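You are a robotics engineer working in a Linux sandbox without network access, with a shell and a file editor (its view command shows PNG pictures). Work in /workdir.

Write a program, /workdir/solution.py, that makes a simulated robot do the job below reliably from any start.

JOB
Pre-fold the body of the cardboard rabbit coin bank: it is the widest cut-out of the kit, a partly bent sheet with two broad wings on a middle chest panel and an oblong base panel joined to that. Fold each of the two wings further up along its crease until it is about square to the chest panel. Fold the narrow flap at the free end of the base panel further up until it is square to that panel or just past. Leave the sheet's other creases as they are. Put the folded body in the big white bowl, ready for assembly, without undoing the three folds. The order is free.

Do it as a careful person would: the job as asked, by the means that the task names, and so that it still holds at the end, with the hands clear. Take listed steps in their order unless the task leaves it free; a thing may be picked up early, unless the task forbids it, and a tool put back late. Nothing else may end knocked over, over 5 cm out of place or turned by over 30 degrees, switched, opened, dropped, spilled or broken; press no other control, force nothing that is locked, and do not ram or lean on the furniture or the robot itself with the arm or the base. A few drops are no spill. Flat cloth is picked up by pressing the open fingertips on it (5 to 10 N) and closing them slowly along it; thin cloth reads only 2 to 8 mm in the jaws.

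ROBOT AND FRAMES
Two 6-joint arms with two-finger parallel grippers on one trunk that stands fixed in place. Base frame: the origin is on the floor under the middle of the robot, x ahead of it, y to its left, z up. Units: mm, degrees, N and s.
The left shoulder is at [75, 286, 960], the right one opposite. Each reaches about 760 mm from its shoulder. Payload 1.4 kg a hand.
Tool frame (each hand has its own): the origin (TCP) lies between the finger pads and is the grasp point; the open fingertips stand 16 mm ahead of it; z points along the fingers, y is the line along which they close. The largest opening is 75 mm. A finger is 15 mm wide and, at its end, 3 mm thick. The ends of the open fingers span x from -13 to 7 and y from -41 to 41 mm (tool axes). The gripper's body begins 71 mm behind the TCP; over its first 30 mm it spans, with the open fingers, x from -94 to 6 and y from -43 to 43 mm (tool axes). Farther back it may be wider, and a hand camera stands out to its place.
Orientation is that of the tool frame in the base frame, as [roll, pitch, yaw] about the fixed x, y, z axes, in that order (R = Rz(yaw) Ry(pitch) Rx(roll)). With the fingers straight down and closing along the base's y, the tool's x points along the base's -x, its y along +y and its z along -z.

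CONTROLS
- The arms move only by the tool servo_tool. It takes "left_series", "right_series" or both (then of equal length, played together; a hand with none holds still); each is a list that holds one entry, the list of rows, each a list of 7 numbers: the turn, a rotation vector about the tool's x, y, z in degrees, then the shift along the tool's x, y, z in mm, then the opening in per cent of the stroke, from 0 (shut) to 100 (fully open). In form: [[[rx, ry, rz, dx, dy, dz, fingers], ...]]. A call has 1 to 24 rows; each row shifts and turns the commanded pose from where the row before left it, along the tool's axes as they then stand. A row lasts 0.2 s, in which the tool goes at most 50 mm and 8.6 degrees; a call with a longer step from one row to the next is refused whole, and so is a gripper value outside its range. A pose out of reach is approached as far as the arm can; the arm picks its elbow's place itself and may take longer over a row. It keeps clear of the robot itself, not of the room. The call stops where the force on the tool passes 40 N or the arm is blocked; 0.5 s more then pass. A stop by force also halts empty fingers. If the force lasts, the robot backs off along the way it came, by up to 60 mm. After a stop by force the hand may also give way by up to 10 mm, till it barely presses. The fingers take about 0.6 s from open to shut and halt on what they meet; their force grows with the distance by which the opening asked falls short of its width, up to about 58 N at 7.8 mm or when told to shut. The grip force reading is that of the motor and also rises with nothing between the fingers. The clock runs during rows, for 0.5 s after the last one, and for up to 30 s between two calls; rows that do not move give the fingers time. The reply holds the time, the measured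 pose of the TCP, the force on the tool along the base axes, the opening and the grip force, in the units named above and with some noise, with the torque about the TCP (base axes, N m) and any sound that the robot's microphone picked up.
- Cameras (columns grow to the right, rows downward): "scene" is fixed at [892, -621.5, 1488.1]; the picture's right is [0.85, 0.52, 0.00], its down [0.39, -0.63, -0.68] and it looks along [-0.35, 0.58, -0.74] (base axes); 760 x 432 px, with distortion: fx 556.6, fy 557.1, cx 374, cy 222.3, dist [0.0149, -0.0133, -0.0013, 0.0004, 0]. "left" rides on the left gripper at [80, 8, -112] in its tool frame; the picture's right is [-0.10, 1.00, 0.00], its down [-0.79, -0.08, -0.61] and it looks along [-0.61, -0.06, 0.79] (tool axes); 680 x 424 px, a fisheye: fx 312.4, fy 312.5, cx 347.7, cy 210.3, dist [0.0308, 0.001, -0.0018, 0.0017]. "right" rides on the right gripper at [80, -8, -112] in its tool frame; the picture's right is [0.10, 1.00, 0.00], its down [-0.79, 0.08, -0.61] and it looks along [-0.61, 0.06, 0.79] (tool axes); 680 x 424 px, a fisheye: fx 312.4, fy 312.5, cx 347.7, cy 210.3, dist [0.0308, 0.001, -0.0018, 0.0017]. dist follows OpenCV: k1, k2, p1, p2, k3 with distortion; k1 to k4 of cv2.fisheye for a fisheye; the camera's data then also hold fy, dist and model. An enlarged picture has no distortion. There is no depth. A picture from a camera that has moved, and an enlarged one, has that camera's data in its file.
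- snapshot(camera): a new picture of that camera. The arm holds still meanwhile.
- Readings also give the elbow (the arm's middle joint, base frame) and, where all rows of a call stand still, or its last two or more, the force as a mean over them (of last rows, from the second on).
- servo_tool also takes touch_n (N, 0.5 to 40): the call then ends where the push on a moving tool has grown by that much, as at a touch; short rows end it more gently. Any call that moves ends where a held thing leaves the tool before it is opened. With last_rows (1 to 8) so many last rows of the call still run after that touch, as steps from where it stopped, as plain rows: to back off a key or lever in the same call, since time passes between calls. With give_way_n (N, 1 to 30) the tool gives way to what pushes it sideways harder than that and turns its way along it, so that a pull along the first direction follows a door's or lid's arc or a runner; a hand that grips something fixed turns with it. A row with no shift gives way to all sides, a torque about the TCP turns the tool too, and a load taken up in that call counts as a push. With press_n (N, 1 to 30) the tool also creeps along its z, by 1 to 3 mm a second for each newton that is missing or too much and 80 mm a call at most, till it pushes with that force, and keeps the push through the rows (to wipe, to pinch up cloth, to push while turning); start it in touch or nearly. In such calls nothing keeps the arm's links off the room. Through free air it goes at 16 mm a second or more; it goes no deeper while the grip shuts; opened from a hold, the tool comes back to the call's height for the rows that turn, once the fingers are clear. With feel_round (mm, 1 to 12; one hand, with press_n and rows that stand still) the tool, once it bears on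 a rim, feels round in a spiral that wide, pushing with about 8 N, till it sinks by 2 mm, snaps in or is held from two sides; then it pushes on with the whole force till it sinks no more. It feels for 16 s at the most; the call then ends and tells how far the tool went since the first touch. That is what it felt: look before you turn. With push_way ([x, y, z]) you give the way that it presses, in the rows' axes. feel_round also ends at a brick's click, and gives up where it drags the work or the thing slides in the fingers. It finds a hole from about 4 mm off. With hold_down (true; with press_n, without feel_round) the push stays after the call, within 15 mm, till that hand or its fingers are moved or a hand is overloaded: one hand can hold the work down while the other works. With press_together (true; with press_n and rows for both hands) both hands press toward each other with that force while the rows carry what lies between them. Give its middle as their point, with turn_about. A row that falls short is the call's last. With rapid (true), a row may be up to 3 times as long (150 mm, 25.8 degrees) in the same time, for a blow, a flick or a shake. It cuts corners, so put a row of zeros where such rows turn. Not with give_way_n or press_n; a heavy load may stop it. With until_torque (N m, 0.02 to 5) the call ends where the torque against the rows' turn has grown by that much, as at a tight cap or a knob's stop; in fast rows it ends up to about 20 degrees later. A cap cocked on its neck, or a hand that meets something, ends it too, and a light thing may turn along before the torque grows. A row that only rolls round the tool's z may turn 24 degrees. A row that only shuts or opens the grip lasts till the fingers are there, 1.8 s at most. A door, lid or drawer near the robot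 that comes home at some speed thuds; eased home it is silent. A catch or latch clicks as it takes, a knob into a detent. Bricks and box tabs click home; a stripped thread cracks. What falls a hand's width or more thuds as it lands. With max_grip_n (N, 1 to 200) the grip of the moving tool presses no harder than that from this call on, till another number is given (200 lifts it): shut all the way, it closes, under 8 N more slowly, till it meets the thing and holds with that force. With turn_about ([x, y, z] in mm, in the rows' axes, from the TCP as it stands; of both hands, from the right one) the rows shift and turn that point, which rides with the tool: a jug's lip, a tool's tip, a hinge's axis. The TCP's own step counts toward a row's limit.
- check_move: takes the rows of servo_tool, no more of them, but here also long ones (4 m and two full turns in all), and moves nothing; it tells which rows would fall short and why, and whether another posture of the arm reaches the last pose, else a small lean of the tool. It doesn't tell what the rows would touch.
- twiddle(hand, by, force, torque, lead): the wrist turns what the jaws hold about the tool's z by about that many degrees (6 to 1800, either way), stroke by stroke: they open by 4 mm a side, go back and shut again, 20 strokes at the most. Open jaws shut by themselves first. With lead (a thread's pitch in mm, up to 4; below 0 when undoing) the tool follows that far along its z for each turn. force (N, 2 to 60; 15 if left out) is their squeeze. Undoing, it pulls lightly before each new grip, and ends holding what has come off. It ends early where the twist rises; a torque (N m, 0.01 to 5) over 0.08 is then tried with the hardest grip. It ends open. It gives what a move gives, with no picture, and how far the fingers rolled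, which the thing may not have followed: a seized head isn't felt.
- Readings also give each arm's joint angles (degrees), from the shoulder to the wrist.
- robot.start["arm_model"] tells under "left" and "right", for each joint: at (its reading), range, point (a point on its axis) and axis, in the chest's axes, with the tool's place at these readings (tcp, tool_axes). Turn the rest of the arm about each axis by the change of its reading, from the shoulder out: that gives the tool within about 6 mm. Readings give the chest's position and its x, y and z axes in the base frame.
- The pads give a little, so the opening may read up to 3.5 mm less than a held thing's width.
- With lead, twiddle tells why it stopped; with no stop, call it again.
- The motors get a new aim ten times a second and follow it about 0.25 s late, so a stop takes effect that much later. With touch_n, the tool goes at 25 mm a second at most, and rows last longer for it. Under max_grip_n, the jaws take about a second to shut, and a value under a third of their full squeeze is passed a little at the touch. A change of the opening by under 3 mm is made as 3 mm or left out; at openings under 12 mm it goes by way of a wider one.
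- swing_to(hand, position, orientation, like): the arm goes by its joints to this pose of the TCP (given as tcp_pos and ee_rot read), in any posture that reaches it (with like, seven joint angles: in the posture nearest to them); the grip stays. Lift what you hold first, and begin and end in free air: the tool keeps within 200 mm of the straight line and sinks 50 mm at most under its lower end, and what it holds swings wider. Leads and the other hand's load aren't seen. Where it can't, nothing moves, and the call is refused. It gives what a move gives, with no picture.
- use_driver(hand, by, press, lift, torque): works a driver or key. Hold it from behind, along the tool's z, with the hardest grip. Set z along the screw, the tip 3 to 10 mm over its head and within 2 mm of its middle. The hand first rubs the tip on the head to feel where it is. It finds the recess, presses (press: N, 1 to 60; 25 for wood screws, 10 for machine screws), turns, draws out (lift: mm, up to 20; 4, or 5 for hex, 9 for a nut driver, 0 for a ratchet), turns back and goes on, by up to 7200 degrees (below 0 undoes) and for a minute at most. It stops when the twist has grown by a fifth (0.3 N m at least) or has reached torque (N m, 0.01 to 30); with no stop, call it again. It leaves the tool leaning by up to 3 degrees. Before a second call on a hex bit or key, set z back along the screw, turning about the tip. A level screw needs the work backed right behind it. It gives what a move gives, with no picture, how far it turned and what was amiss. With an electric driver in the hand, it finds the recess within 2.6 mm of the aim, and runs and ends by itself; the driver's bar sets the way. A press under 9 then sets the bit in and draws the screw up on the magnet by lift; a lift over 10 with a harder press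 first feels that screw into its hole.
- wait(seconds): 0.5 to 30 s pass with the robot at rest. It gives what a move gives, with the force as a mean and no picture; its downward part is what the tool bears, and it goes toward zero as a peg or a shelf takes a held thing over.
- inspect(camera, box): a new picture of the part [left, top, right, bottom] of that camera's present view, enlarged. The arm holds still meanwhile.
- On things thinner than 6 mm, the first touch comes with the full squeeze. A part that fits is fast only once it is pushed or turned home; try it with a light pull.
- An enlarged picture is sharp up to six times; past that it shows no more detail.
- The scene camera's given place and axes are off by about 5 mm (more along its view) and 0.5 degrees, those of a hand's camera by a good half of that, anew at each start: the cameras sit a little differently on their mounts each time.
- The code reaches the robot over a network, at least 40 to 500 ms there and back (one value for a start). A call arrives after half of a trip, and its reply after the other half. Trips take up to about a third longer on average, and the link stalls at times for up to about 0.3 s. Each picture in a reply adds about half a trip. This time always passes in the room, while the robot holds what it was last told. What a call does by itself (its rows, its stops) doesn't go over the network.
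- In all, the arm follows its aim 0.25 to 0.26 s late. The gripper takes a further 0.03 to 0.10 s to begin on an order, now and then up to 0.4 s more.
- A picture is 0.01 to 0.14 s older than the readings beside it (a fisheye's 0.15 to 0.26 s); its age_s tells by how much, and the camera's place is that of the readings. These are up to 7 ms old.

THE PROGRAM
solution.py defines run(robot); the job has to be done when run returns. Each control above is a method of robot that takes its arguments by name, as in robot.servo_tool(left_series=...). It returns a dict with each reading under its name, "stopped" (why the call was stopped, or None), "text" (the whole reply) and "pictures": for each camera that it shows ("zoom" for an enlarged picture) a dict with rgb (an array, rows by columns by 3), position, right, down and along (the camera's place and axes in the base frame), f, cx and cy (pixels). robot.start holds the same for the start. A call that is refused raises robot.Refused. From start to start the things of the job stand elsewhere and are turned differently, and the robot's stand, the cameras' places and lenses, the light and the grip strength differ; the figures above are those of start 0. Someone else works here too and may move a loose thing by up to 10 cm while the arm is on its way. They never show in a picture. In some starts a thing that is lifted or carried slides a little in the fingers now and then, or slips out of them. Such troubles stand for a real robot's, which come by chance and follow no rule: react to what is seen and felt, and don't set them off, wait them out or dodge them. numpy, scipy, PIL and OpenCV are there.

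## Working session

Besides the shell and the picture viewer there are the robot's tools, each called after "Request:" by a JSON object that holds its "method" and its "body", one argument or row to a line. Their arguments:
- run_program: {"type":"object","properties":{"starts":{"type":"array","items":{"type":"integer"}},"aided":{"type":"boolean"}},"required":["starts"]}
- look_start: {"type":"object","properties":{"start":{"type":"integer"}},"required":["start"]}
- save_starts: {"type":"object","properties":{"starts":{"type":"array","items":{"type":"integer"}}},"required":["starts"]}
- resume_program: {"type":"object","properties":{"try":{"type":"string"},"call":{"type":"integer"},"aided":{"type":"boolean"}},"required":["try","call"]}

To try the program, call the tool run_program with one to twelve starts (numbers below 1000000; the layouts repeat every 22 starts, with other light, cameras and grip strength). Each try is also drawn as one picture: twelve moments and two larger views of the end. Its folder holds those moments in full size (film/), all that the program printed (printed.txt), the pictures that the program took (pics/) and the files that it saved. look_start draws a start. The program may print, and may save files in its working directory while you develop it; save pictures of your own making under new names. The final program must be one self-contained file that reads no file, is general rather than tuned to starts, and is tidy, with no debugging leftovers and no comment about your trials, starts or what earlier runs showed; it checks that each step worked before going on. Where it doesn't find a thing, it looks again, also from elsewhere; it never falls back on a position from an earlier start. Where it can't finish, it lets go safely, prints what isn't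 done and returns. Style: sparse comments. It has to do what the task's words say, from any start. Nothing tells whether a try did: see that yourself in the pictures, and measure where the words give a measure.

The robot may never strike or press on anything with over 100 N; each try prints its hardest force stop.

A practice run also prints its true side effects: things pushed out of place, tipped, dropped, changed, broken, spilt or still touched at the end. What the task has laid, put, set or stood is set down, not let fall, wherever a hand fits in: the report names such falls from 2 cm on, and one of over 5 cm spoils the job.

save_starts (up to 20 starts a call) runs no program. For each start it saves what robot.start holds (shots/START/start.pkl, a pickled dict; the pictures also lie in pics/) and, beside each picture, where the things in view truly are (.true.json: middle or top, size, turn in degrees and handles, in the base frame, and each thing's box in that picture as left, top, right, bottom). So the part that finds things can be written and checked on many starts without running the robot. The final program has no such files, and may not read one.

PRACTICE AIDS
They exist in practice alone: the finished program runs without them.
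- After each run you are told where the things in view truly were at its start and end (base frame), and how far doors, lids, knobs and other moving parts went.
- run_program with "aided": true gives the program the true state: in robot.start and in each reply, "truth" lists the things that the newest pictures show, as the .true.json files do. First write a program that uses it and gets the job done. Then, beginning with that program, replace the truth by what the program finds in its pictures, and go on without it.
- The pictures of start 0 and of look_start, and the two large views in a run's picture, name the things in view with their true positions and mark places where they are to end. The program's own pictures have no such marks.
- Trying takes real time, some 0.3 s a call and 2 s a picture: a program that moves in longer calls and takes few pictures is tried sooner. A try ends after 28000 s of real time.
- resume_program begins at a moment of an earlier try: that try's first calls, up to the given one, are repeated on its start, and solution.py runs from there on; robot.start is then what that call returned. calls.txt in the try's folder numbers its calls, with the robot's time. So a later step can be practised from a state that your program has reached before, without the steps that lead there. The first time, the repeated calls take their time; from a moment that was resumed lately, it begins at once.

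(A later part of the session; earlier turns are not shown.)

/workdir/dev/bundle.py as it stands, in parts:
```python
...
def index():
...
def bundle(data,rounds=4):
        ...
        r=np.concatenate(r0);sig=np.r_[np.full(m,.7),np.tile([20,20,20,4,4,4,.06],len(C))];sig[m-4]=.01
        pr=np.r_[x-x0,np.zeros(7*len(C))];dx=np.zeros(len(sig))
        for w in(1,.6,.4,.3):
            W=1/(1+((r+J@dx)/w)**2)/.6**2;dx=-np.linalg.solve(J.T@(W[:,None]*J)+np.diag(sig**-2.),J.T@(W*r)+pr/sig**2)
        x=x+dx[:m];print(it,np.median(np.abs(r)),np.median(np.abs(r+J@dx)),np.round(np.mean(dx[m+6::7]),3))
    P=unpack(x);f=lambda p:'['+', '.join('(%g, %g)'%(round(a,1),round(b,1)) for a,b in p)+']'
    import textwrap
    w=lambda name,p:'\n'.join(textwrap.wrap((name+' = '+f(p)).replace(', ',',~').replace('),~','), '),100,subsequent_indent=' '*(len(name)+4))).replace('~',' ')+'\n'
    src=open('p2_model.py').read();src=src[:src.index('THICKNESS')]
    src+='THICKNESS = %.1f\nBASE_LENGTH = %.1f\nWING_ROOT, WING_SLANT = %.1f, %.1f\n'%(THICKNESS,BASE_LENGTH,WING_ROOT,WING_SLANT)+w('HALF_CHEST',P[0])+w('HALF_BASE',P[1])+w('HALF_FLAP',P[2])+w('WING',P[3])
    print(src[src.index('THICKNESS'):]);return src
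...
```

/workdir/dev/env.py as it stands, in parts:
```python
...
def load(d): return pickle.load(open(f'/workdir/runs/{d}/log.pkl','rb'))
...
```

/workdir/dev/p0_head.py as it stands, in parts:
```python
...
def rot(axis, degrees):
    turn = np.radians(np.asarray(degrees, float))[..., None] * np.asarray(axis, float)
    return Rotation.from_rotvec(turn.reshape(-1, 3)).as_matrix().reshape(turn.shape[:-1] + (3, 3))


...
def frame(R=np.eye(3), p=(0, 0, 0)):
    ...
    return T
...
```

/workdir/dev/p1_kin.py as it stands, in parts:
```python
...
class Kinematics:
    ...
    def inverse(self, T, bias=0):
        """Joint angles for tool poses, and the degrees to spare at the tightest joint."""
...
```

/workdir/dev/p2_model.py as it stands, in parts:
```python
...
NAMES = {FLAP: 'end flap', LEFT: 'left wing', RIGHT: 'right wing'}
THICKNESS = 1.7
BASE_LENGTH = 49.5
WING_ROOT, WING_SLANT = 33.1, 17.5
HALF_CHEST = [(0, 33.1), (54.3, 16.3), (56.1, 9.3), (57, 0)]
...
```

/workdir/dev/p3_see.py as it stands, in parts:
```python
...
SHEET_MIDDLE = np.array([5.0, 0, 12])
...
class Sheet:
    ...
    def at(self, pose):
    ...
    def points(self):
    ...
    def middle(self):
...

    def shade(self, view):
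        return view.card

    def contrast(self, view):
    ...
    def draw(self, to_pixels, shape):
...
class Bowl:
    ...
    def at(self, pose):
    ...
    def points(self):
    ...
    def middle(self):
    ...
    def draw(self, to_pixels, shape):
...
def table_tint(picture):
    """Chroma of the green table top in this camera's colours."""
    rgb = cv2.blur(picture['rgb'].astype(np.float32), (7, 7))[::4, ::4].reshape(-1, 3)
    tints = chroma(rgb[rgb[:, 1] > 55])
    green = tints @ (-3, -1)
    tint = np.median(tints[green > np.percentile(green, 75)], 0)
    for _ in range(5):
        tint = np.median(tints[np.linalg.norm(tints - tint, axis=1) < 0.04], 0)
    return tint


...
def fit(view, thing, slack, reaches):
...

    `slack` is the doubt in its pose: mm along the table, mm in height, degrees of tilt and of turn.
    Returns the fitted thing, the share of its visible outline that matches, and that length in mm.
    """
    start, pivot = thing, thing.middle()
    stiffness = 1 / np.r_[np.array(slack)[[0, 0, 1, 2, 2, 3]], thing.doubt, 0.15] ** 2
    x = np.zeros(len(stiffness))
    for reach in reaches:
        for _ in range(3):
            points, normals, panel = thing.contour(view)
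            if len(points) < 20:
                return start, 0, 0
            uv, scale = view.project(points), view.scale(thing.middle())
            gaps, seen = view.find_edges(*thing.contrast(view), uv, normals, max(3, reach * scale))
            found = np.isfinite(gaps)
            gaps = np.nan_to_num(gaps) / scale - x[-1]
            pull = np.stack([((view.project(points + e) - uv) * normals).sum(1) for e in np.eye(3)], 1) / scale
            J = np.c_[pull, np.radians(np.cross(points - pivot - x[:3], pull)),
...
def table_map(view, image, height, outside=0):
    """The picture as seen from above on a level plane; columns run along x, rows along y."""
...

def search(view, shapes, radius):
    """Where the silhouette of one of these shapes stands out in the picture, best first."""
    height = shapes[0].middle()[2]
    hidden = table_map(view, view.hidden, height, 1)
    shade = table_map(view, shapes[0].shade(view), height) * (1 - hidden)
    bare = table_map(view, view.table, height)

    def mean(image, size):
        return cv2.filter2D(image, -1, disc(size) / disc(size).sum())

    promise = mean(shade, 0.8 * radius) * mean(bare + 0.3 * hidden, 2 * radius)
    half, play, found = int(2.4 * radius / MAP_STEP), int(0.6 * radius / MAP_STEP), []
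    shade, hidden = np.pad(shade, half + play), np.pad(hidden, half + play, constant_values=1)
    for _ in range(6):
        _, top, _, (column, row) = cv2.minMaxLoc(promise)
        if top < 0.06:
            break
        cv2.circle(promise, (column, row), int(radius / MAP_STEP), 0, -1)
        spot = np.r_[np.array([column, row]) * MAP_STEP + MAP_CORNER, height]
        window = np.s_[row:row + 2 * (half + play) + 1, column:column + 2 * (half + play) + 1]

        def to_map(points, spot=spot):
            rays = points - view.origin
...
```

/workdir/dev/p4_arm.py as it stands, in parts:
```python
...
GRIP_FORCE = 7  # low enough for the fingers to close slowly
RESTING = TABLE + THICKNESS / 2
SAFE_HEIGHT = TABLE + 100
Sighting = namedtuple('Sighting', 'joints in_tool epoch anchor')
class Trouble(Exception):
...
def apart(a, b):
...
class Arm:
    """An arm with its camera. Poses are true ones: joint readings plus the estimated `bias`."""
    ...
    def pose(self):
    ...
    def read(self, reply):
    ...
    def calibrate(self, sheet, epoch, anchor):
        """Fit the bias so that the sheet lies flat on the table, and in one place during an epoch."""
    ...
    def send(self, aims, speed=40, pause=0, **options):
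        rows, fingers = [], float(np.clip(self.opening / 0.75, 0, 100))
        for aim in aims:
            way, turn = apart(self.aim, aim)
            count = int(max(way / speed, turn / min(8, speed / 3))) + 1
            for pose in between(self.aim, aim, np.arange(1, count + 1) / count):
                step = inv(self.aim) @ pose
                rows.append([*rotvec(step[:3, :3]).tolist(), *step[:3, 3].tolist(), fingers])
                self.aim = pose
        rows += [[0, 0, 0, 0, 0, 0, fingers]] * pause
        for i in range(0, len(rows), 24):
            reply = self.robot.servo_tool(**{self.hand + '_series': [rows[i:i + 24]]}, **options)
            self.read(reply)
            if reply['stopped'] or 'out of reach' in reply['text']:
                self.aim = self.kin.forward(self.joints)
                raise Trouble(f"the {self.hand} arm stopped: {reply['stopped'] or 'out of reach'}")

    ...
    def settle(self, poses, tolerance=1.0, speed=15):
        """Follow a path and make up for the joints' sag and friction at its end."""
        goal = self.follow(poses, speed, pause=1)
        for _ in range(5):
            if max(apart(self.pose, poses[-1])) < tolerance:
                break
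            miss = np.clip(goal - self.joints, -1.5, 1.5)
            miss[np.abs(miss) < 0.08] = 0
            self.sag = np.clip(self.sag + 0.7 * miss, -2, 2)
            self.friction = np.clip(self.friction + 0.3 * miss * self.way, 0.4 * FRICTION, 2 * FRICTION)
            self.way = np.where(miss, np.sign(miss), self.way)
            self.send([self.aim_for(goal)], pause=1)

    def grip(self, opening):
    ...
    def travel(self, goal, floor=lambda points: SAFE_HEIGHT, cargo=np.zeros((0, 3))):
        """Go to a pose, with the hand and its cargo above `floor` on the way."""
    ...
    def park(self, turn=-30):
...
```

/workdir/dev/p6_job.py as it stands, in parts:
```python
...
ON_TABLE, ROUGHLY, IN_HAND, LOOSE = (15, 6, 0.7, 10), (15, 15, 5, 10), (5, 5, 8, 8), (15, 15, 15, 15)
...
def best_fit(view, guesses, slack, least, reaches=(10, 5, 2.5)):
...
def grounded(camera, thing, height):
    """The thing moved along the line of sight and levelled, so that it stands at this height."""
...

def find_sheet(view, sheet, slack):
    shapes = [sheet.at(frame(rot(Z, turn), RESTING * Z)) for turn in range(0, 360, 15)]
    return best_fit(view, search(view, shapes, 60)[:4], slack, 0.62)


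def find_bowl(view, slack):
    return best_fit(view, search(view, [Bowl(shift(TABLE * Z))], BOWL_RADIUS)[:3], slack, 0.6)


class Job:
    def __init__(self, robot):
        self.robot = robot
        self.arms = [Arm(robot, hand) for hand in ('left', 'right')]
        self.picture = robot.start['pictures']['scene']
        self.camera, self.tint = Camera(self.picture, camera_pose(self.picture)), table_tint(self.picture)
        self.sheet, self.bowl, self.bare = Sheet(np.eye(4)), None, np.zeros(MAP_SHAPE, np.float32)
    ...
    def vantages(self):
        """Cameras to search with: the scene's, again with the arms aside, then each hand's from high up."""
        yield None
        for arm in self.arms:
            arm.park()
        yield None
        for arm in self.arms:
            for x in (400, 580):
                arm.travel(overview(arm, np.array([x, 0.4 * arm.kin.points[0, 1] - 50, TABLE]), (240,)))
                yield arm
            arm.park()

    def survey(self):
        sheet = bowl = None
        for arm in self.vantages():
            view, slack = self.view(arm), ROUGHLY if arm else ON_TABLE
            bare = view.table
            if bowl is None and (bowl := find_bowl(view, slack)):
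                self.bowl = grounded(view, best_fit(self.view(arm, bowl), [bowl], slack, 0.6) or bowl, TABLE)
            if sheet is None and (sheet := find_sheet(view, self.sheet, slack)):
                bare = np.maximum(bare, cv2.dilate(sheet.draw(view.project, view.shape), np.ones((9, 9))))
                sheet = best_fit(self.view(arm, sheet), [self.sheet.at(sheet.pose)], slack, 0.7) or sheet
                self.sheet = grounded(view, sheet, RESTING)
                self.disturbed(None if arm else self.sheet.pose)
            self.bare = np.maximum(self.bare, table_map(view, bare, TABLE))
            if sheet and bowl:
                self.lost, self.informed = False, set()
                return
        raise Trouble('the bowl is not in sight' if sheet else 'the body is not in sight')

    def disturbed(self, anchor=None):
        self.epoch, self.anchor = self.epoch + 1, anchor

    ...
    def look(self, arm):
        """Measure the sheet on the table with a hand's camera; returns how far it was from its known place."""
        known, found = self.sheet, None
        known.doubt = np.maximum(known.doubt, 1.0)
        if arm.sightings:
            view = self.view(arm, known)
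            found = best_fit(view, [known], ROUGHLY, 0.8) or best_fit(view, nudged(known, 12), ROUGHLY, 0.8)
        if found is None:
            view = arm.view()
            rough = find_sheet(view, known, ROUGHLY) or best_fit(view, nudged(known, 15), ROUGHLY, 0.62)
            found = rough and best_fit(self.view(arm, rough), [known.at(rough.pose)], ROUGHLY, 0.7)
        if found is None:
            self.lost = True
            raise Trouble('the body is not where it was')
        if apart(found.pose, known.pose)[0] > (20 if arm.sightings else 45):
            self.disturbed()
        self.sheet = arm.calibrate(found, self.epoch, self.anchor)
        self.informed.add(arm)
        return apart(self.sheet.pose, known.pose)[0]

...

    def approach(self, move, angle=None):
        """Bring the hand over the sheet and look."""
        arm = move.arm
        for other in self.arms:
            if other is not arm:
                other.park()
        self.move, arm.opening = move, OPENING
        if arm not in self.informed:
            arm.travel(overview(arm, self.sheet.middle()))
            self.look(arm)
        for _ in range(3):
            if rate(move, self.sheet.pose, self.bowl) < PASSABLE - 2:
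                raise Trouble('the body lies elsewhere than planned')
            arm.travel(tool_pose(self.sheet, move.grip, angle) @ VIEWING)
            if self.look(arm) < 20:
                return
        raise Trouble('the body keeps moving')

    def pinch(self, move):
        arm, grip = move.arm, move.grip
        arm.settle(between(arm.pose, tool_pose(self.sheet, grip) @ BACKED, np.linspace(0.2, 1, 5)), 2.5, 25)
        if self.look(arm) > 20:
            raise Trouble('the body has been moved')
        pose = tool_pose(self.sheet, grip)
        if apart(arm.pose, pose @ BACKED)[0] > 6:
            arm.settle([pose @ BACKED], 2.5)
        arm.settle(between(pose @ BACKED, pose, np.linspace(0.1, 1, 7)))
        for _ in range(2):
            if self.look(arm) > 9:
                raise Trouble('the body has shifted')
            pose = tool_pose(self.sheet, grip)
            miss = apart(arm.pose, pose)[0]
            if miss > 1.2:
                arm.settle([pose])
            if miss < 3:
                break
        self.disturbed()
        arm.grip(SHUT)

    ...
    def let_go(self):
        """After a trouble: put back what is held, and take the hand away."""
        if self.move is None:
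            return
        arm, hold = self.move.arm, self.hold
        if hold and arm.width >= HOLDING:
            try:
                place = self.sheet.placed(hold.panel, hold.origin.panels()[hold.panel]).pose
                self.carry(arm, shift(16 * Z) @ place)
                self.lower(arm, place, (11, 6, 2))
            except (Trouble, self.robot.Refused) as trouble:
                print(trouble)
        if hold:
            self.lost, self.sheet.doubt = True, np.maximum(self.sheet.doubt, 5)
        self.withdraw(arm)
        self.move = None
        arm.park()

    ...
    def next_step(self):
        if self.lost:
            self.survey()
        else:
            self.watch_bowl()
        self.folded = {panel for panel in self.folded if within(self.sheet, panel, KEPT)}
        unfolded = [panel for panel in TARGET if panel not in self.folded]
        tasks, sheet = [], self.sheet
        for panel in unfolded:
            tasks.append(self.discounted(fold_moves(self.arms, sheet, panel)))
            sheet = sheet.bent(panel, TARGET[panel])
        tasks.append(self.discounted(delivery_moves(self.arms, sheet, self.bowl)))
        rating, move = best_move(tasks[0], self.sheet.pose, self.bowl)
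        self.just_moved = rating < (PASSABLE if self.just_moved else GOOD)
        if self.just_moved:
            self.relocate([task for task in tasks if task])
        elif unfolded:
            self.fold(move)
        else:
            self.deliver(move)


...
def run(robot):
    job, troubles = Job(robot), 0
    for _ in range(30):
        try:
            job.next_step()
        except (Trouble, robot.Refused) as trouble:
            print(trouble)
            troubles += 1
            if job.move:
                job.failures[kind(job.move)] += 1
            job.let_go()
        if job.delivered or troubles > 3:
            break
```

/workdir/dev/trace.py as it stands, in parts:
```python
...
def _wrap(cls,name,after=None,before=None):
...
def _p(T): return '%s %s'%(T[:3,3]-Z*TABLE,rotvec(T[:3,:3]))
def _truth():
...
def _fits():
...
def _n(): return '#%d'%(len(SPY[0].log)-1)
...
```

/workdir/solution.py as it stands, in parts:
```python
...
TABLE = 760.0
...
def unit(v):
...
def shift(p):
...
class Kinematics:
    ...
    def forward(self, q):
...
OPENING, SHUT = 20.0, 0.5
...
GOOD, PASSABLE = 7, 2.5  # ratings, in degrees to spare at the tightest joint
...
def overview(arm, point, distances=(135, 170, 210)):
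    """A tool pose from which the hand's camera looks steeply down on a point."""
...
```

View /workdir/pics/a.png

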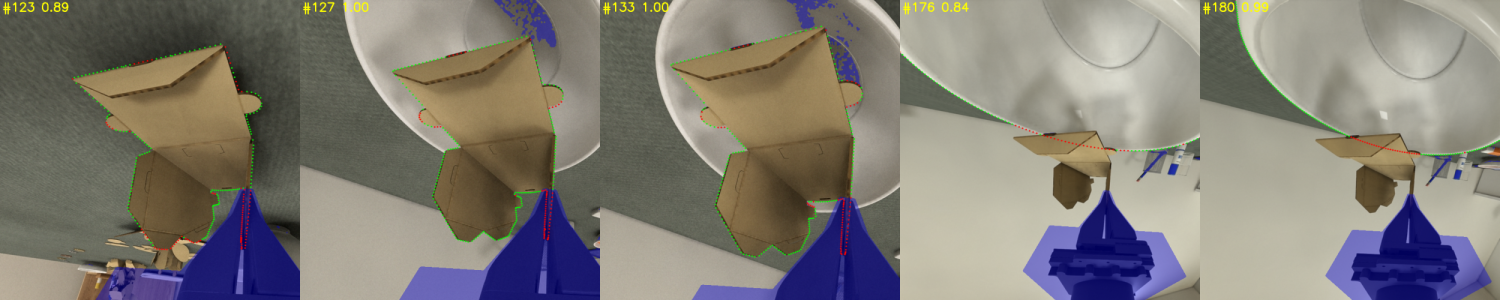

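```bash
cd /workdir/dev; diff bak/p4_arm.py p4_arm.py | sed -n 1,60p | grep -A14 '^<.*def settle\|miss' | head -30; cat > miss.py <<'E'
import re,glob,sys,numpy as np
for p in sys.argv[1:]:
    m=[np.array(x.split(),float) for f in glob.glob('/workdir/runs/'+p+'/trace.txt') for x in re.findall(r'miss \[(.*?)\]',open(f).read())]
    print(p,len(m),np.percentile(np.linalg.norm(m,axis=1),[50,75,90,97,100]).round(1))
E
python3 miss.py '00[89]*' '01[67]*'; python3 - <<'E'
exec(open('/workdir/dev/env.py').read())
L=load('017_start103')
class R: start=L[0][2]
a=Arm(R,'left');aim=a.aim
for i,(n,k,r) in enumerate(L[:80]):
    if n=='servo_tool' and 'left_series' in k:
        for row in k['left_series'][0]: aim=aim@frame(rot(row[:3],1),row[3:6])
        q0=a.joints;a.read(r)
        if i>=63: print(i,'aim',np.array2string(a.kin.inverse(aim)[0],precision=2),'aim-q',np.array2string(a.kin.inverse(aim)[0]-a.joints,precision=2),'dq',np.array2string(a.joints-q0,precision=2))
E
```

```text
00[89]* 62 [1.1 1.7 2.3 3.7 6.2]
01[67]* 76 [1.3 2.  2.8 4.  7.1]
63 aim [21.46 62.37 60.44 41.51 37.46 -5.12] aim-q [-0.05  0.61 -0.06 -0.08 -0.49  0.05] dq [-34.6   29.79 -35.75  18.63 -73.91  -3.28]
65 aim [26.91 67.01 60.09 29.76 39.48  3.36] aim-q [ 0.14  0.29  0.64 -1.43  0.33  0.73] dq [  5.26   4.96  -1.06 -10.41   1.21   7.8 ]
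67 aim [27.16 64.95 61.27 29.12 39.48  3.67] aim-q [ 0.21 -1.64  1.14 -0.7   0.16  0.5 ] dq [ 0.18 -0.13  0.68 -1.37  0.16  0.54]
68 aim [27.16 64.37 61.98 29.12 39.48  3.08] aim-q [ 0.16 -1.18  0.51 -0.25  0.17 -0.01] dq [ 0.05 -1.04  1.35 -0.44 -0.01 -0.08]
69 aim [27.16 66.66 60.71 30.11 39.48  3.  ] aim-q [ 0.1   1.11 -0.62  0.65  0.05 -0.17] dq [ 0.06  0.   -0.15  0.09  0.12  0.08]
70 aim [26.72 67.11 60.23 30.47 38.66  2.84] aim-q [-0.12  0.52 -0.44  0.38 -0.36 -0.05] dq [-0.22  1.03 -0.66  0.63 -0.41 -0.28]
71 aim [27.11 64.77 61.23 29.6  39.46  3.46] aim-q [ 0.08 -1.55  0.27 -0.16  0.41  0.44] dq [ 0.19 -0.26  0.3  -0.33  0.04  0.12]
72 aim [27.11 64.46 60.36 29.6  39.7   3.46] aim-q [ 0.06 -0.93 -0.82  0.63  0.28  0.02] dq [ 0.02 -0.94  0.21 -0.79  0.37  0.42]
73 aim [27.11 64.46 60.36 29.6  39.7   3.46] aim-q [ 0.01 -0.89 -0.56  0.58  0.25 -0.05] dq [ 0.05 -0.04 -0.26  0.05  0.03  0.07]
74 aim [44.15 47.73 78.97 20.57 89.53 -4.07] aim-q [ 0.16 -0.95  0.34 -0.2   0.41 -0.24] dq [ 16.89 -16.66  17.71  -8.24  49.66  -7.33]
75 aim [44.15 49.92 78.97 20.57 89.53 -4.27] aim-q [ 0.08  0.87  0.23 -0.21  0.24 -0.14] dq [ 0.08  0.36  0.11  0.01  0.17 -0.29]
76 aim [44.15 50.14 78.97 20.57 88.8  -3.61] aim-q [ 0.07  1.08  0.15  0.17 -0.28  0.32] dq [ 0.01  0.01  0.08 -0.38 -0.21  0.19]
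77 aim [43.85 50.36 78.17 21.33 88.8  -4.21] aim-q [-0.05  1.25 -0.54  0.77 -0.29 -0.12] dq [-0.18  0.05 -0.11  0.15  0.01 -0.16]
78 aim [44.11 50.52 78.17 21.58 88.8  -4.21] aim-q [ 0.02  1.4  -0.52  1.01 -0.29 -0.11] dq [ 0.19  0.01 -0.02  0.01 -0.01 -0.01]
79 aim [43.88 50.68 78.17 21.82 88.8  -4.21] aim-q [-0.07  1.3   0.06  0.63 -0.29 -0.07] dq [-0.13  0.26 -0.58  0.62  0.01 -0.04]
```

```bash
cd /workdir/dev; cp p[0-9]_*.py bak/; cat > ed.py <<'E'
class F:
    def __init__(s,name): s.name='/workdir/dev/'+name;s.t=open(s.name).read()
    def rep(s,a,b):
        assert s.t.count(a)==1,(s.t.count(a),a)
        s.t=s.t.replace(a,b);s.save()
    def span(s,a,b,new):
        i=s.t.index(a);j=s.t.index(b,i) if b else len(s.t);s.t=s.t[:i]+new+s.t[j:];s.save()
    def save(s): open(s.name,'w').write(s.t)
E
python3 - <<'E'
from ed import F
f=F('p4_arm.py')
f.rep('''        for _ in range(5):
            if max(apart(self.pose, poses[-1])) < tolerance:
                break''','''        for attempt in range(7):
            if max(apart(self.pose, poses[-1])) < tolerance + 0.4 * attempt:
                break''')
f.rep("self.sag + 0.7 * miss","self.sag + 0.6 * miss")
f.rep("self.aim = self.kin.forward(self.joints)\n","self.aim = self.kin.forward(self.joints + self.sag)\n")
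f=F('p3_see.py')
f.rep('''    def shade(self, view):
        return view.card
''','''    def lies_flat(self):
        return self.pose[2, 2] > 0.985 and self.pose[2, 3] < RESTING + 15

    def shade(self, view):
        return view.card
''')
f.rep("def search(view, shapes, radius):","def search(view, shapes, radius, spots=6):")
f.rep("    for _ in range(6):\n        _, top","    for _ in range(spots):\n        _, top")
F('p4_arm.py').rep("RESTING = TABLE + THICKNESS / 2\n","")
F('p2_model.py').rep("THICKNESS = 1.7\n","THICKNESS = 1.7\nRESTING = TABLE + THICKNESS / 2\n")
f=F('p6_job.py')
f.span("def find_sheet","def find_bowl",'''def find_sheet(view, sheet, slack):
    shapes = [sheet.at(frame(rot(Z, turn), RESTING * Z)) for turn in range(0, 360, 15)]
    return best_fit(view, search(view, shapes, 60)[:4], slack, 0.62)


def find_fallen(view, sheet):
    """The sheet in any orientation: on its side, against the bowl or in it."""
    count = np.arange(60)
    tilts = rot(Y, np.degrees(np.arccos(1 - count / 29.5))) @ rot(Z, 137.5 * count)
    turns = (rot(Z, np.arange(0, 360, 22.5))[:, None] @ tilts).reshape(-1, 3, 3)
    shapes = [sheet.at(frame(R, (TABLE + 45) * Z) @ shift(-SHEET_MIDDLE)) for R in turns]
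    return best_fit(view, search(view, shapes, 60, 3)[:30], LOOSE, 0.7, (16, 8, 4, 2.5))


''')
f.rep('''        for arm in self.arms:
            for x in (400, 580):
                arm.travel(overview(arm, np.array([x, 0.4 * arm.kin.points[0, 1] - 50, TABLE]), (240,)))
                yield arm
            arm.park()
''','''        spots = [(450, -50), (600, -250), (450, 200)]
        if self.sheet.pose[2, 3]:
            spots.insert(0, self.sheet.middle()[:2])
        for spot, arm in itertools.product(spots, sorted(self.arms, key=lambda a: -len(a.sightings))):
            self.take_turn(arm)
            arm.travel(overview(arm, np.r_[spot, TABLE + 30], (200, 240)))
            yield arm
''')
f.span("    def survey","    def disturbed",'''    def locate_sheet(self, arm, view):
        known, slack = self.sheet, ROUGHLY if arm else ON_TABLE
        rough = find_sheet(view, known, slack)
        found = rough and best_fit(self.view(arm, rough), [known.at(rough.pose)], slack, 0.8)
        if found is None and arm:
            rough = find_fallen(view, known)
            found = rough and best_fit(self.view(arm, rough), [rough], LOOSE, 0.8)
        if found:
            self.sheet = grounded(view, found, RESTING) if found.lies_flat() else found
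            self.disturbed(None if arm else self.sheet.pose)
        return found

    def survey(self):
        sheet = bowl = None
        for arm in self.vantages():
            view, slack = self.view(arm), ROUGHLY if arm else ON_TABLE
            bowl = bowl or self.locate_bowl(arm, view)
            sheet = sheet or self.locate_sheet(arm, view)
            bare = view.table
            if sheet:
                bare = np.maximum(bare, cv2.dilate(sheet.draw(view.project, view.shape), np.ones((9, 9))))
            self.bare = np.maximum(self.bare, table_map(view, bare, TABLE))
            if sheet and bowl:
                self.lost, self.informed = False, set()
                return
        raise Trouble('the bowl is not in sight' if sheet else 'the body is not in sight')

''')
f.rep("            view, slack = self.view(arm), ROUGHLY if arm else ON_TABLE\n            bowl","            view = self.view(arm)\n            bowl")
f.rep("    def locate_sheet(self",'''    def locate_bowl(self, arm, view):
        slack = ROUGHLY if arm else ON_TABLE
        rough = (self.bowl and best_fit(view, [self.bowl], slack, 0.6)) or find_bowl(view, slack)
        found = rough and best_fit(self.view(arm, rough), [rough], slack, 0.6)
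        if found:
            self.bowl = grounded(view, found, TABLE)
        return found

    def locate_sheet(self''')
f.rep('''        if arm.sightings:
            view = self.view(arm, known)''','''        if arm.sightings or not known.lies_flat():
            view = self.view(arm, known)''')
f.rep("        self.sheet = arm.calibrate(found, self.epoch, self.anchor)\n","        self.sheet = arm.calibrate(found, self.epoch, self.anchor) if known.lies_flat() else found\n")
f.rep('''        arm = move.arm
        for other in self.arms:
            if other is not arm:
                other.park()
        self.move, arm.opening = move, OPENING
''','''        self.move, arm = move, move.arm
        self.take_turn(arm)
''')
f.rep("    def approach(self",'''    def take_turn(self, arm):
        for other in self.arms:
            if other is not arm:
                other.park()
        arm.opening = OPENING

    def approach(self''')
f.rep('''        for _ in range(2):
            if self.look(arm) > 9:''','''        for _ in range(3):
            if self.look(arm) > 9:''')
f.rep('''            if miss > 1.2:
                arm.settle([pose])
            if miss < 3:''','''            if miss > 1.5:
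                arm.settle([pose])
            if max(miss, apart(arm.pose, pose)[0]) < 3:''')
f.rep('''        if hold:
            self.lost, self.sheet.doubt = True, np.maximum(self.sheet.doubt, 5)
''','''        if hold:
            self.lost, self.sheet = True, self.sheet.at(arm.pose @ hold.in_tool)
            self.sheet.doubt = np.maximum(self.sheet.doubt, 5)
''')
f.rep('''        self.just_moved = rating < (PASSABLE if self.just_moved else GOOD)
''','''        self.just_moved = rating < (PASSABLE if self.just_moved else GOOD) or not self.sheet.lies_flat()
''')
f.rep("troubles > 3","troubles > 7")
E
cat > inj.py <<'E'


# injected troubles: start number -> list of (stage, share of the rows)
import os
START=int(os.getcwd().split('start')[-1]) if 'start' in os.getcwd() else -1
JOB=[None];STAGE=[None]
_wrap(Job,'deliver',before=lambda s,m:(JOB.__setitem__(0,s),STAGE.__setitem__(0,'deliver')))
_wrap(Job,'relocate',before=lambda s,m:(JOB.__setitem__(0,s),STAGE.__setitem__(0,'relocate')))
_carry=Job.carry
def carry(s,arm,place):
    todo=DROPS.get(START)
    if todo and todo[0][0]==STAGE[0] and s.hold:
        gap=todo.pop(0)[1];way=unit((s.sheet.middle()-place[:3,3])*(1,1,0))
        _carry(s,arm,shift(way*gap)@place)
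        print(_n(),'before drop',_truth());o=arm.opening;arm.opening=8;arm.send([],pause=3);arm.grip(o);arm.view()
        print('DROP',gap,arm.width,_truth())
        raise Trouble('injected slip')
    _carry(s,arm,place)
Job.carry=carry
_wrap(Job,'locate_sheet',lambda s,o,arm,v:print(_n(),'locate',arm and arm.hand,_fits(),o and _p(o.pose),o and o.angles,_truth()))
DROPS={201:[('deliver',0)],202:[('deliver',140),('deliver',110),('deliver',50)],203:[('deliver',75)],204:[('deliver',30)]}
E
cat > mk.sh <<'E'
#!/bin/bash
cd /workdir/dev
if [ "$1" = final ]; then cat p[0-9]_*.py > ../solution.py; else cat p[0-9]_*.py dbg.py trace.py "$@" > ../solution.py; fi
python3 -c "import ast;ast.parse(open('/workdir/solution.py').read())" && wc -l ../solution.py
E
./mk.sh inj.py
```

```text
1428 ../solution.py
```

Request:
{"method": "run_program", "body": {
  "starts": [201,202,203,204],
  "aided": true
}}

```text
start 201: the program ran to its end; ended at 293 s after 128 calls; force stops 0; side effects: none; picture: runs/018_start201/film.png
truly, at the start (base frame, mm): base end flap middle [476.0, -50.0, 772.0], turned to 45.0 degrees (shut 0.0, open 98.0); left side panel middle [563.0, -11.0, 777.0], turned to 44.9 degrees (shut 0.0, open 82.0); right side panel middle [563.0, -89.0, 777.0], turned to 45.0 degrees (shut 0.0, open 82.0); cardboard body sheet middle [503.0, -50.0, 764.0], turned -90.0 degrees; sponge bowl middle [730.0, -150.0, 794.0], turned -90.0 degrees; left base tab middle [505.0, -13.0, 764.0], turned to -0.0 degrees (shut 0.0, open 109.0); right base tab middle [505.0, -87.0, 764.0], turned to 5.0 degrees (shut 0.0, open 109.0); left floor flap middle [534.0, 1.0, 780.0], turned to 3.0 degrees (shut 0.0, open 109.0); left rear flap middle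 [562.0, 13.0, 799.0], turned to -0.0 degrees (shut 0.0, open 94.0); right floor flap middle [534.0, -102.0, 780.0], turned to 2.0 degrees (shut 0.0, open 109.0); right rear flap middle [562.0, -113.0, 799.0], turned to 2.0 degrees (shut 0.0, open 94.0); left top flap middle [587.0, -5.0, 790.0], turned to -0.0 degrees (shut 0.0, open 85.0); chest panel middle [553.0, -50.0, 761.0], turned to 7.9 degrees (shut 0.0, open 99.0); right top flap middle [587.0, -95.0, 790.0], turned to -0.0 degrees (shut 0.0, open 85.0); right neck tab middle [591.0, -68.0, 766.0], turned to -0.0 degrees (shut 0.0, open 75.0)
truly, at the end (base frame, mm): base end flap middle [711.0, -133.0, 781.0], turned to 97.9 degrees (shut 0.0, open 98.0); left side panel middle [771.0, -144.0, 834.0], turned to 88.0 degrees (shut 0.0, open 82.0); right side panel middle [750.0, -187.0, 826.0], turned to 87.8 degrees (shut 0.0, open 82.0); cardboard body sheet middle [732.0, -144.0, 785.0], turned -116.0 degrees; sponge bowl middle [730.0, -150.0, 794.0], turned -90.0 degrees; right rear flap middle [725.0, -183.0, 847.0], turned to 0.4 degrees (shut 0.0, open 94.0); right top flap middle [756.0, -189.0, 854.0], turned to -0.1 degrees (shut 0.0, open 85.0); right floor flap middle [723.0, -182.0, 812.0], turned to 0.7 degrees (shut 0.0, open 109.0); left top flap middle [772.0, -156.0, 859.0], turned to 0.0 degrees (shut 0.0, open 85.0); left rear flap middle [749.0, -133.0, 855.0], turned to 0.0 degrees (shut 0.0, open 94.0); right neck tab middle [785.0, -194.0, 833.0], turned to 0.0 degrees (shut 0.0, open 75.0); right base tab middle [717.0, -178.0, 780.0], turned to 5.0 degrees (shut 0.0, open 109.0); left back tab middle [637.0, -289.0, 765.0], turned to 62.0 degrees (shut 0.0, open 85.0); left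 head tab middle [669.0, -297.0, 763.0], turned to 25.0 degrees (shut 0.0, open 90.0); left neck tab middle [797.0, -169.0, 837.0], turned to 0.0 degrees (shut 0.0, open 75.0); chest panel middle [770.0, -166.0, 808.0], turned to 13.9 degrees (shut 0.0, open 99.0)
truly, parts that move: base end flap turns from 0 (shut) to 98 (open) degrees: 45 at the start, 45 to 105.4 on the way, 97.9 at the end; left side panel turns from 0 (shut) to 82 (open) degrees: 44.9 at the start, 42.8 to 94.9 on the way, 88 at the end; right side panel turns from 0 (shut) to 82 (open) degrees: 45 at the start, 44 to 96 on the way, 87.8 at the end; left base tab turns from 0 (shut) to 109 (open) degrees: -0 at the start, -0 to 0.2 on the way, 0.1 at the end; right base tab turns from 0 (shut) to 109 (open) degrees: 5 at the start, 5 to 5 on the way, 5 at the end; left floor flap turns from 0 (shut) to 109 (open) degrees: 3 at the start, 0.2 to 4.7 on the way, 4.7 at the end; left rear flap turns from 0 (shut) to 94 (open) degrees: -0 at the start, -0 to -0 on the way, 0 at the end; right floor flap turns from 0 (shut) to 109 (open) degrees: 2 at the start, -0.8 to 2.5 on the way, 0.7 at the end
DROP 0 0.0 | true [ 753. -156.   34.] [  0.2 -37.1 -27.6] F97.9 L88.0 R87.8 C13.9 
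injected slip
the body lies out of reach
the body lies out of reach
the body lies out of reach
the body lies out of reach
the body lies out of reach
the body lies out of reach
the body lies out of reach
END #128 t 265.1 cpu 38  | true [ 753. -156.   34.] [  0.2 -37.1 -27.6] F97.9 L88.0 R87.8 C13.9

start 202: the program ran to its end; ended at 479 s after 278 calls; force stops 0; side effects: none; picture: runs/018_start202/film.png
truly, at the start (base frame, mm): base end flap middle [326.0, 0.0, 772.0], turned to 45.0 degrees (shut 0.0, open 98.0); left side panel middle [413.0, 39.0, 777.0], turned to 44.9 degrees (shut 0.0, open 82.0); right side panel middle [413.0, -39.0, 777.0], turned to 45.0 degrees (shut 0.0, open 82.0); cardboard body sheet middle [353.0, 0.0, 764.0], turned -90.0 degrees; sponge bowl middle [580.0, -100.0, 794.0], turned -90.0 degrees; left rear flap middle [412.0, 63.0, 799.0], turned to -0.0 degrees (shut 0.0, open 94.0); left floor flap middle [384.0, 51.0, 780.0], turned to 3.0 degrees (shut 0.0, open 109.0); right rear flap middle [412.0, -63.0, 799.0], turned to 2.0 degrees (shut 0.0, open 94.0); left base tab middle [355.0, 37.0, 764.0], turned to -0.0 degrees (shut 0.0, open 109.0); right floor flap middle [384.0, -52.0, 780.0], turned to 2.0 degrees (shut 0.0, open 109.0); left top flap middle [437.0, 45.0, 790.0], turned to -0.0 degrees (shut 0.0, open 85.0); right base tab middle [355.0, -37.0, 764.0], turned to 5.0 degrees (shut 0.0, open 109.0); right top flap middle [437.0, -45.0, 790.0], turned to -0.0 degrees (shut 0.0, open 85.0); rump panel middle [450.0, -255.0, 769.0], turned to 33.0 degrees (shut 0.0, open 29.0); chest panel middle [403.0, 0.0, 761.0], turned to 7.9 degrees (shut 0.0, open 99.0); right neck tab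 middle [441.0, -18.0, 766.0], turned to -0.0 degrees (shut 0.0, open 75.0)
truly, at the end (base frame, mm): base end flap middle [561.0, -150.0, 817.0], turned to 96.1 degrees (shut 0.0, open 98.0); left side panel middle [563.0, -71.0, 816.0], turned to 87.6 degrees (shut 0.0, open 82.0); right side panel middle [611.0, -88.0, 813.0], turned to 84.4 degrees (shut 0.0, open 82.0); cardboard body sheet middle [567.0, -130.0, 803.0], turned -20.0 degrees; sponge bowl middle [580.0, -100.0, 794.0], turned -90.0 degrees; cardboard offcut middle [441.0, 460.0, 761.0], turned -20.0 degrees; cardboard tail middle [461.0, -394.0, 761.0], turned -86.0 degrees; cardboard carrot middle [473.0, -427.0, 761.0], turned 114.0 degrees; cardboard offcut middle [488.0, 521.0, 761.0], turned 60.0 degrees; rump panel middle [450.0, -255.0, 769.0], turned to 33.0 degrees (shut 0.0, open 29.0); right shoulder flap middle [512.0, -411.0, 761.0], turned to -0.0 degrees (shut 0.0, open -108.0); tail slit lip middle [453.0, -255.0, 767.0], turned to -0.0 degrees (shut 0.0, open 92.0); right whisker flap middle [540.0, -386.0, 784.0], turned to 76.0 degrees (shut 0.0, open 80.0); right back tab middle [480.0, -283.0, 764.0], turned to 48.0 degrees (shut 0.0, open 85.0); right cheek panel middle [541.0, -350.0, 786.0], turned to 90.0 degrees (shut 0.0, open 90.0); left shoulder flap middle [523.0, -379.0, 761.0], turned to 0.0 degrees (shut 0.0, open -108.0)
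truly, parts that move: base end flap turns from 0 (shut) to 98 (open) degrees: 45 at the start, 45 to 100.8 on the way, 96.1 at the end; left side panel turns from 0 (shut) to 82 (open) degrees: 44.9 at the start, 44 to 106.9 on the way, 87.6 at the end; right side panel turns from 0 (shut) to 82 (open) degrees: 45 at the start, 44.1 to 95 on the way, 84.4 at the end; left rear flap turns from 0 (shut) to 94 (open) degrees: -0 at the start, -0.2 to 3.3 on the way, 0 at the end; left floor flap turns from 0 (shut) to 109 (open) degrees: 3 at the start, 0.4 to 24.7 on the way, 20.5 at the end; right rear flap turns from 0 (shut) to 94 (open) degrees: 2 at the start, 2 to 2 on the way, 2 at the end; left base tab turns from 0 (shut) to 109 (open) degrees: -0 at the start, -0 to 0.3 on the way, 0.1 at the end; right floor flap turns from 0 (shut) to 109 (open) degrees: 2 at the start, -42 to 2.5 on the way, -36.8 at the end
DROP 140 0.0 | true [449. -42.   1.] [-0.   0.  -1.1] F96.7 L89.7 R88.3 C4.0 
injected slip
DROP 110 0.0 | true [470. -59.  26.] [ -2.5 -42.5  -4.7] F96.6 L89.1 R87.7 C13.2 
injected slip
DROP 50 0.8 | true [528. -82.  68.] [ 4.2  9.8 19.2] F96.4 L86.5 R86.9 C10.7 [right floor flap -0.3]
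injected slip
the body is not where it was
END #278 t 478.9 cpu 67  | true [ 575. -109.   33.] [ 0.5  4.7 70.2] F96.1 L87.6 R84.4 C19.4 [left floor flap 20.5] [left neck tab 43.0] [right floor flap -36.8]

start 203: the program ran to its end; ended at 323 s after 179 calls; force stops 0; side effects: none; picture: runs/018_start203/film.png
truly, at the start (base frame, mm): base end flap middle [326.0, -50.0, 772.0], turned to 45.0 degrees (shut 0.0, open 98.0); left side panel middle [413.0, -11.0, 777.0], turned to 44.9 degrees (shut 0.0, open 82.0); right side panel middle [413.0, -89.0, 777.0], turned to 45.0 degrees (shut 0.0, open 82.0); cardboard body sheet middle [353.0, -50.0, 764.0], turned -90.0 degrees; sponge bowl middle [580.0, -150.0, 794.0], turned -90.0 degrees; right rear flap middle [412.0, -113.0, 799.0], turned to 2.0 degrees (shut 0.0, open 94.0); left rear flap middle [412.0, 13.0, 799.0], turned to -0.0 degrees (shut 0.0, open 94.0); right floor flap middle [384.0, -102.0, 780.0], turned to 2.0 degrees (shut 0.0, open 109.0); left floor flap middle [384.0, 1.0, 780.0], turned to 3.0 degrees (shut 0.0, open 109.0); left base tab middle [355.0, -13.0, 764.0], turned to -0.0 degrees (shut 0.0, open 109.0); right base tab middle [355.0, -87.0, 764.0], turned to 5.0 degrees (shut 0.0, open 109.0); right top flap middle [437.0, -95.0, 790.0], turned to -0.0 degrees (shut 0.0, open 85.0); left top flap middle [437.0, -5.0, 790.0], turned to -0.0 degrees (shut 0.0, open 85.0); chest panel middle [403.0, -50.0, 761.0], turned to 7.9 degrees (shut 0.0, open 99.0); left neck tab middle [441.0, -32.0, 766.0], turned to -0.0 degrees (shut 0.0, open 75.0); rump panel middle [450.0, -305.0, 769.0], turned to 33.0 degrees (shut 0.0, open 29.0)
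truly, at the end (base frame, mm): base end flap middle [633.0, -160.0, 818.0], turned to 97.6 degrees (shut 0.0, open 98.0); left side panel middle [553.0, -172.0, 817.0], turned to 85.9 degrees (shut 0.0, open 82.0); right side panel middle [561.0, -122.0, 815.0], turned to 86.1 degrees (shut 0.0, open 82.0); cardboard body sheet middle [612.0, -157.0, 805.0], turned 81.0 degrees; sponge bowl middle [580.0, -150.0, 794.0], turned -90.0 degrees; cardboard offcut middle [441.0, 410.0, 761.0], turned -20.0 degrees; cardboard offcut middle [470.0, 350.0, 761.0], turned -140.0 degrees; cardboard offcut middle [488.0, 471.0, 761.0], turned 60.0 degrees; cardboard tail middle [461.0, -444.0, 761.0], turned -86.0 degrees; rump panel middle [450.0, -305.0, 769.0], turned to 33.0 degrees (shut 0.0, open 29.0); cardboard offcut middle [453.0, 280.0, 761.0], turned -70.0 degrees; tail slit lip middle [453.0, -305.0, 767.0], turned to -0.0 degrees (shut 0.0, open 92.0); cardboard carrot middle [472.0, -477.0, 761.0], turned 114.0 degrees; right back tab middle [480.0, -333.0, 764.0], turned to 48.0 degrees (shut 0.0, open 85.0); cardboard back strip with ears middle [480.0, -310.0, 761.0], turned -100.0 degrees; left back tab middle [487.0, -289.0, 765.0], turned to 62.0 degrees (shut 0.0, open 85.0)
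truly, parts that move: base end flap turns from 0 (shut) to 98 (open) degrees: 45 at the start, 45 to 102.7 on the way, 97.6 at the end; left side panel turns from 0 (shut) to 82 (open) degrees: 44.9 at the start, 44.1 to 94.6 on the way, 85.9 at the end; right side panel turns from 0 (shut) to 82 (open) degrees: 45 at the start, 44.2 to 95.4 on the way, 86.1 at the end; right rear flap turns from 0 (shut) to 94 (open) degrees: 2 at the start, 2 to 2 on the way, 2 at the end; left rear flap turns from 0 (shut) to 94 (open) degrees: -0 at the start, -0 to 1.1 on the way, 0 at the end; right floor flap turns from 0 (shut) to 109 (open) degrees: 2 at the start, -1.1 to 2.5 on the way, -0.3 at the end; left floor flap turns from 0 (shut) to 109 (open) degrees: 3 at the start, -2.1 to 5.2 on the way, 1.4 at the end; left base tab turns from 0 (shut) to 109 (open) degrees: -0 at the start, -0 to 0.7 on the way, 0.2 at the end
DROP 75 1.5 | true [ 523. -128.   67.] [ 16.5   1.9 100.8] F98.3 L74.1 R87.3 C9.5 [left floor flap -2.0] [right base tab 7.7]
injected slip
END #179 t 322.7 cpu 19  | true [ 589. -153.   37.] [-11.2   5.2 170.6] F97.6 L85.9 R86.1 C11.4 [right floor flap -0.3]

start 204: the program ran to its end; ended at 267 s after 135 calls; force stops 0; side effects: none; picture: runs/018_start204/film.png
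truly, at the start (base frame, mm): base end flap middle [376.0, -100.0, 772.0], turned to 45.0 degrees (shut 0.0, open 98.0); left side panel middle [463.0, -61.0, 777.0], turned to 44.9 degrees (shut 0.0, open 82.0); right side panel middle [463.0, -139.0, 777.0], turned to 45.0 degrees (shut 0.0, open 82.0); cardboard body sheet middle [403.0, -100.0, 764.0], turned -90.0 degrees; sponge bowl middle [630.0, -200.0, 794.0], turned -90.0 degrees; right floor flap middle [434.0, -152.0, 780.0], turned to 2.0 degrees (shut 0.0, open 109.0); right rear flap middle [462.0, -163.0, 799.0], turned to 2.0 degrees (shut 0.0, open 94.0); right base tab middle [405.0, -137.0, 764.0], turned to 5.0 degrees (shut 0.0, open 109.0); left base tab middle [405.0, -63.0, 764.0], turned to -0.0 degrees (shut 0.0, open 109.0); right top flap middle [487.0, -145.0, 790.0], turned to -0.0 degrees (shut 0.0, open 85.0); left floor flap middle [434.0, -49.0, 780.0], turned to 3.0 degrees (shut 0.0, open 109.0); left rear flap middle [462.0, -37.0, 799.0], turned to -0.0 degrees (shut 0.0, open 94.0); chest panel middle [453.0, -100.0, 761.0], turned to 7.9 degrees (shut 0.0, open 99.0); cardboard offcut middle [491.0, 360.0, 761.0], turned -20.0 degrees; left top flap middle [487.0, -55.0, 790.0], turned to -0.0 degrees (shut 0.0, open 85.0); cardboard offcut middle [503.0, 230.0, 761.0], turned -70.0 degrees
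truly, at the end (base frame, mm): base end flap middle [573.0, -224.0, 835.0], turned to 96.7 degrees (shut 0.0, open 98.0); left side panel middle [626.0, -170.0, 805.0], turned to 85.7 degrees (shut 0.0, open 82.0); right side panel middle [646.0, -215.0, 803.0], turned to 90.4 degrees (shut 0.0, open 82.0); cardboard body sheet middle [586.0, -217.0, 816.0], turned -65.0 degrees; sponge bowl middle [630.0, -200.0, 794.0], turned -90.0 degrees; left base tab middle [571.0, -183.0, 817.0], turned to 1.5 degrees (shut 0.0, open 109.0); right base tab middle [602.0, -250.0, 814.0], turned to 5.0 degrees (shut 0.0, open 109.0); left floor flap middle [602.0, -172.0, 824.0], turned to 5.8 degrees (shut 0.0, open 109.0); right floor flap middle [629.0, -233.0, 822.0], turned to 1.4 degrees (shut 0.0, open 109.0); right rear flap middle [656.0, -214.0, 834.0], turned to 2.0 degrees (shut 0.0, open 94.0); left rear flap middle [634.0, -163.0, 836.0], turned to -0.1 degrees (shut 0.0, open 94.0); left slit lip middle [603.0, -196.0, 797.0], turned to 0.0 degrees (shut 0.0, open 92.0); right slit lip middle [612.0, -216.0, 796.0], turned to -0.0 degrees (shut 0.0, open 92.0); chest panel middle [622.0, -199.0, 787.0], turned to 10.2 degrees (shut 0.0, open 99.0); right top flap middle [668.0, -197.0, 809.0], turned to 0.0 degrees (shut 0.0, open 85.0); left top flap middle [653.0, -164.0, 810.0], turned to 0.0 degrees (shut 0.0, open 85.0)
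truly, parts that move: base end flap turns from 0 (shut) to 98 (open) degrees: 45 at the start, 45 to 99.8 on the way, 96.7 at the end; left side panel turns from 0 (shut) to 82 (open) degrees: 44.9 at the start, 43.8 to 96 on the way, 85.7 at the end; right side panel turns from 0 (shut) to 82 (open) degrees: 45 at the start, 43.5 to 96.7 on the way, 90.4 at the end; right floor flap turns from 0 (shut) to 109 (open) degrees: 2 at the start, -0.5 to 2.5 on the way, 1.4 at the end; right rear flap turns from 0 (shut) to 94 (open) degrees: 2 at the start, 2 to 2 on the way, 2 at the end; right base tab turns from 0 (shut) to 109 (open) degrees: 5 at the start, 5 to 5 on the way, 5 at the end; left base tab turns from 0 (shut) to 109 (open) degrees: -0 at the start, -0 to 1.5 on the way, 1.5 at the end; right top flap turns from 0 (shut) to 85 (open) degrees: -0 at the start, -0 to 0.1 on the way, 0 at the end
DROP 30 0.0 | true [ 603. -208.   40.] [-4.6 31.4 24.8] F96.7 L85.7 R90.4 C10.2 [left floor flap 5.8] [left neck tab 3.0]
injected slip
the body lies out of reach
the body lies out of reach
the body lies out of reach
the body lies out of reach
the body lies out of reach
the body lies out of reach
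the body lies out of reach
END #135 t 244.1 cpu 35  | true [ 603. -208.   40.] [-4.6 31.4 24.8] F96.7 L85.7 R90.4 C10.2 [left floor flap 5.8]
```

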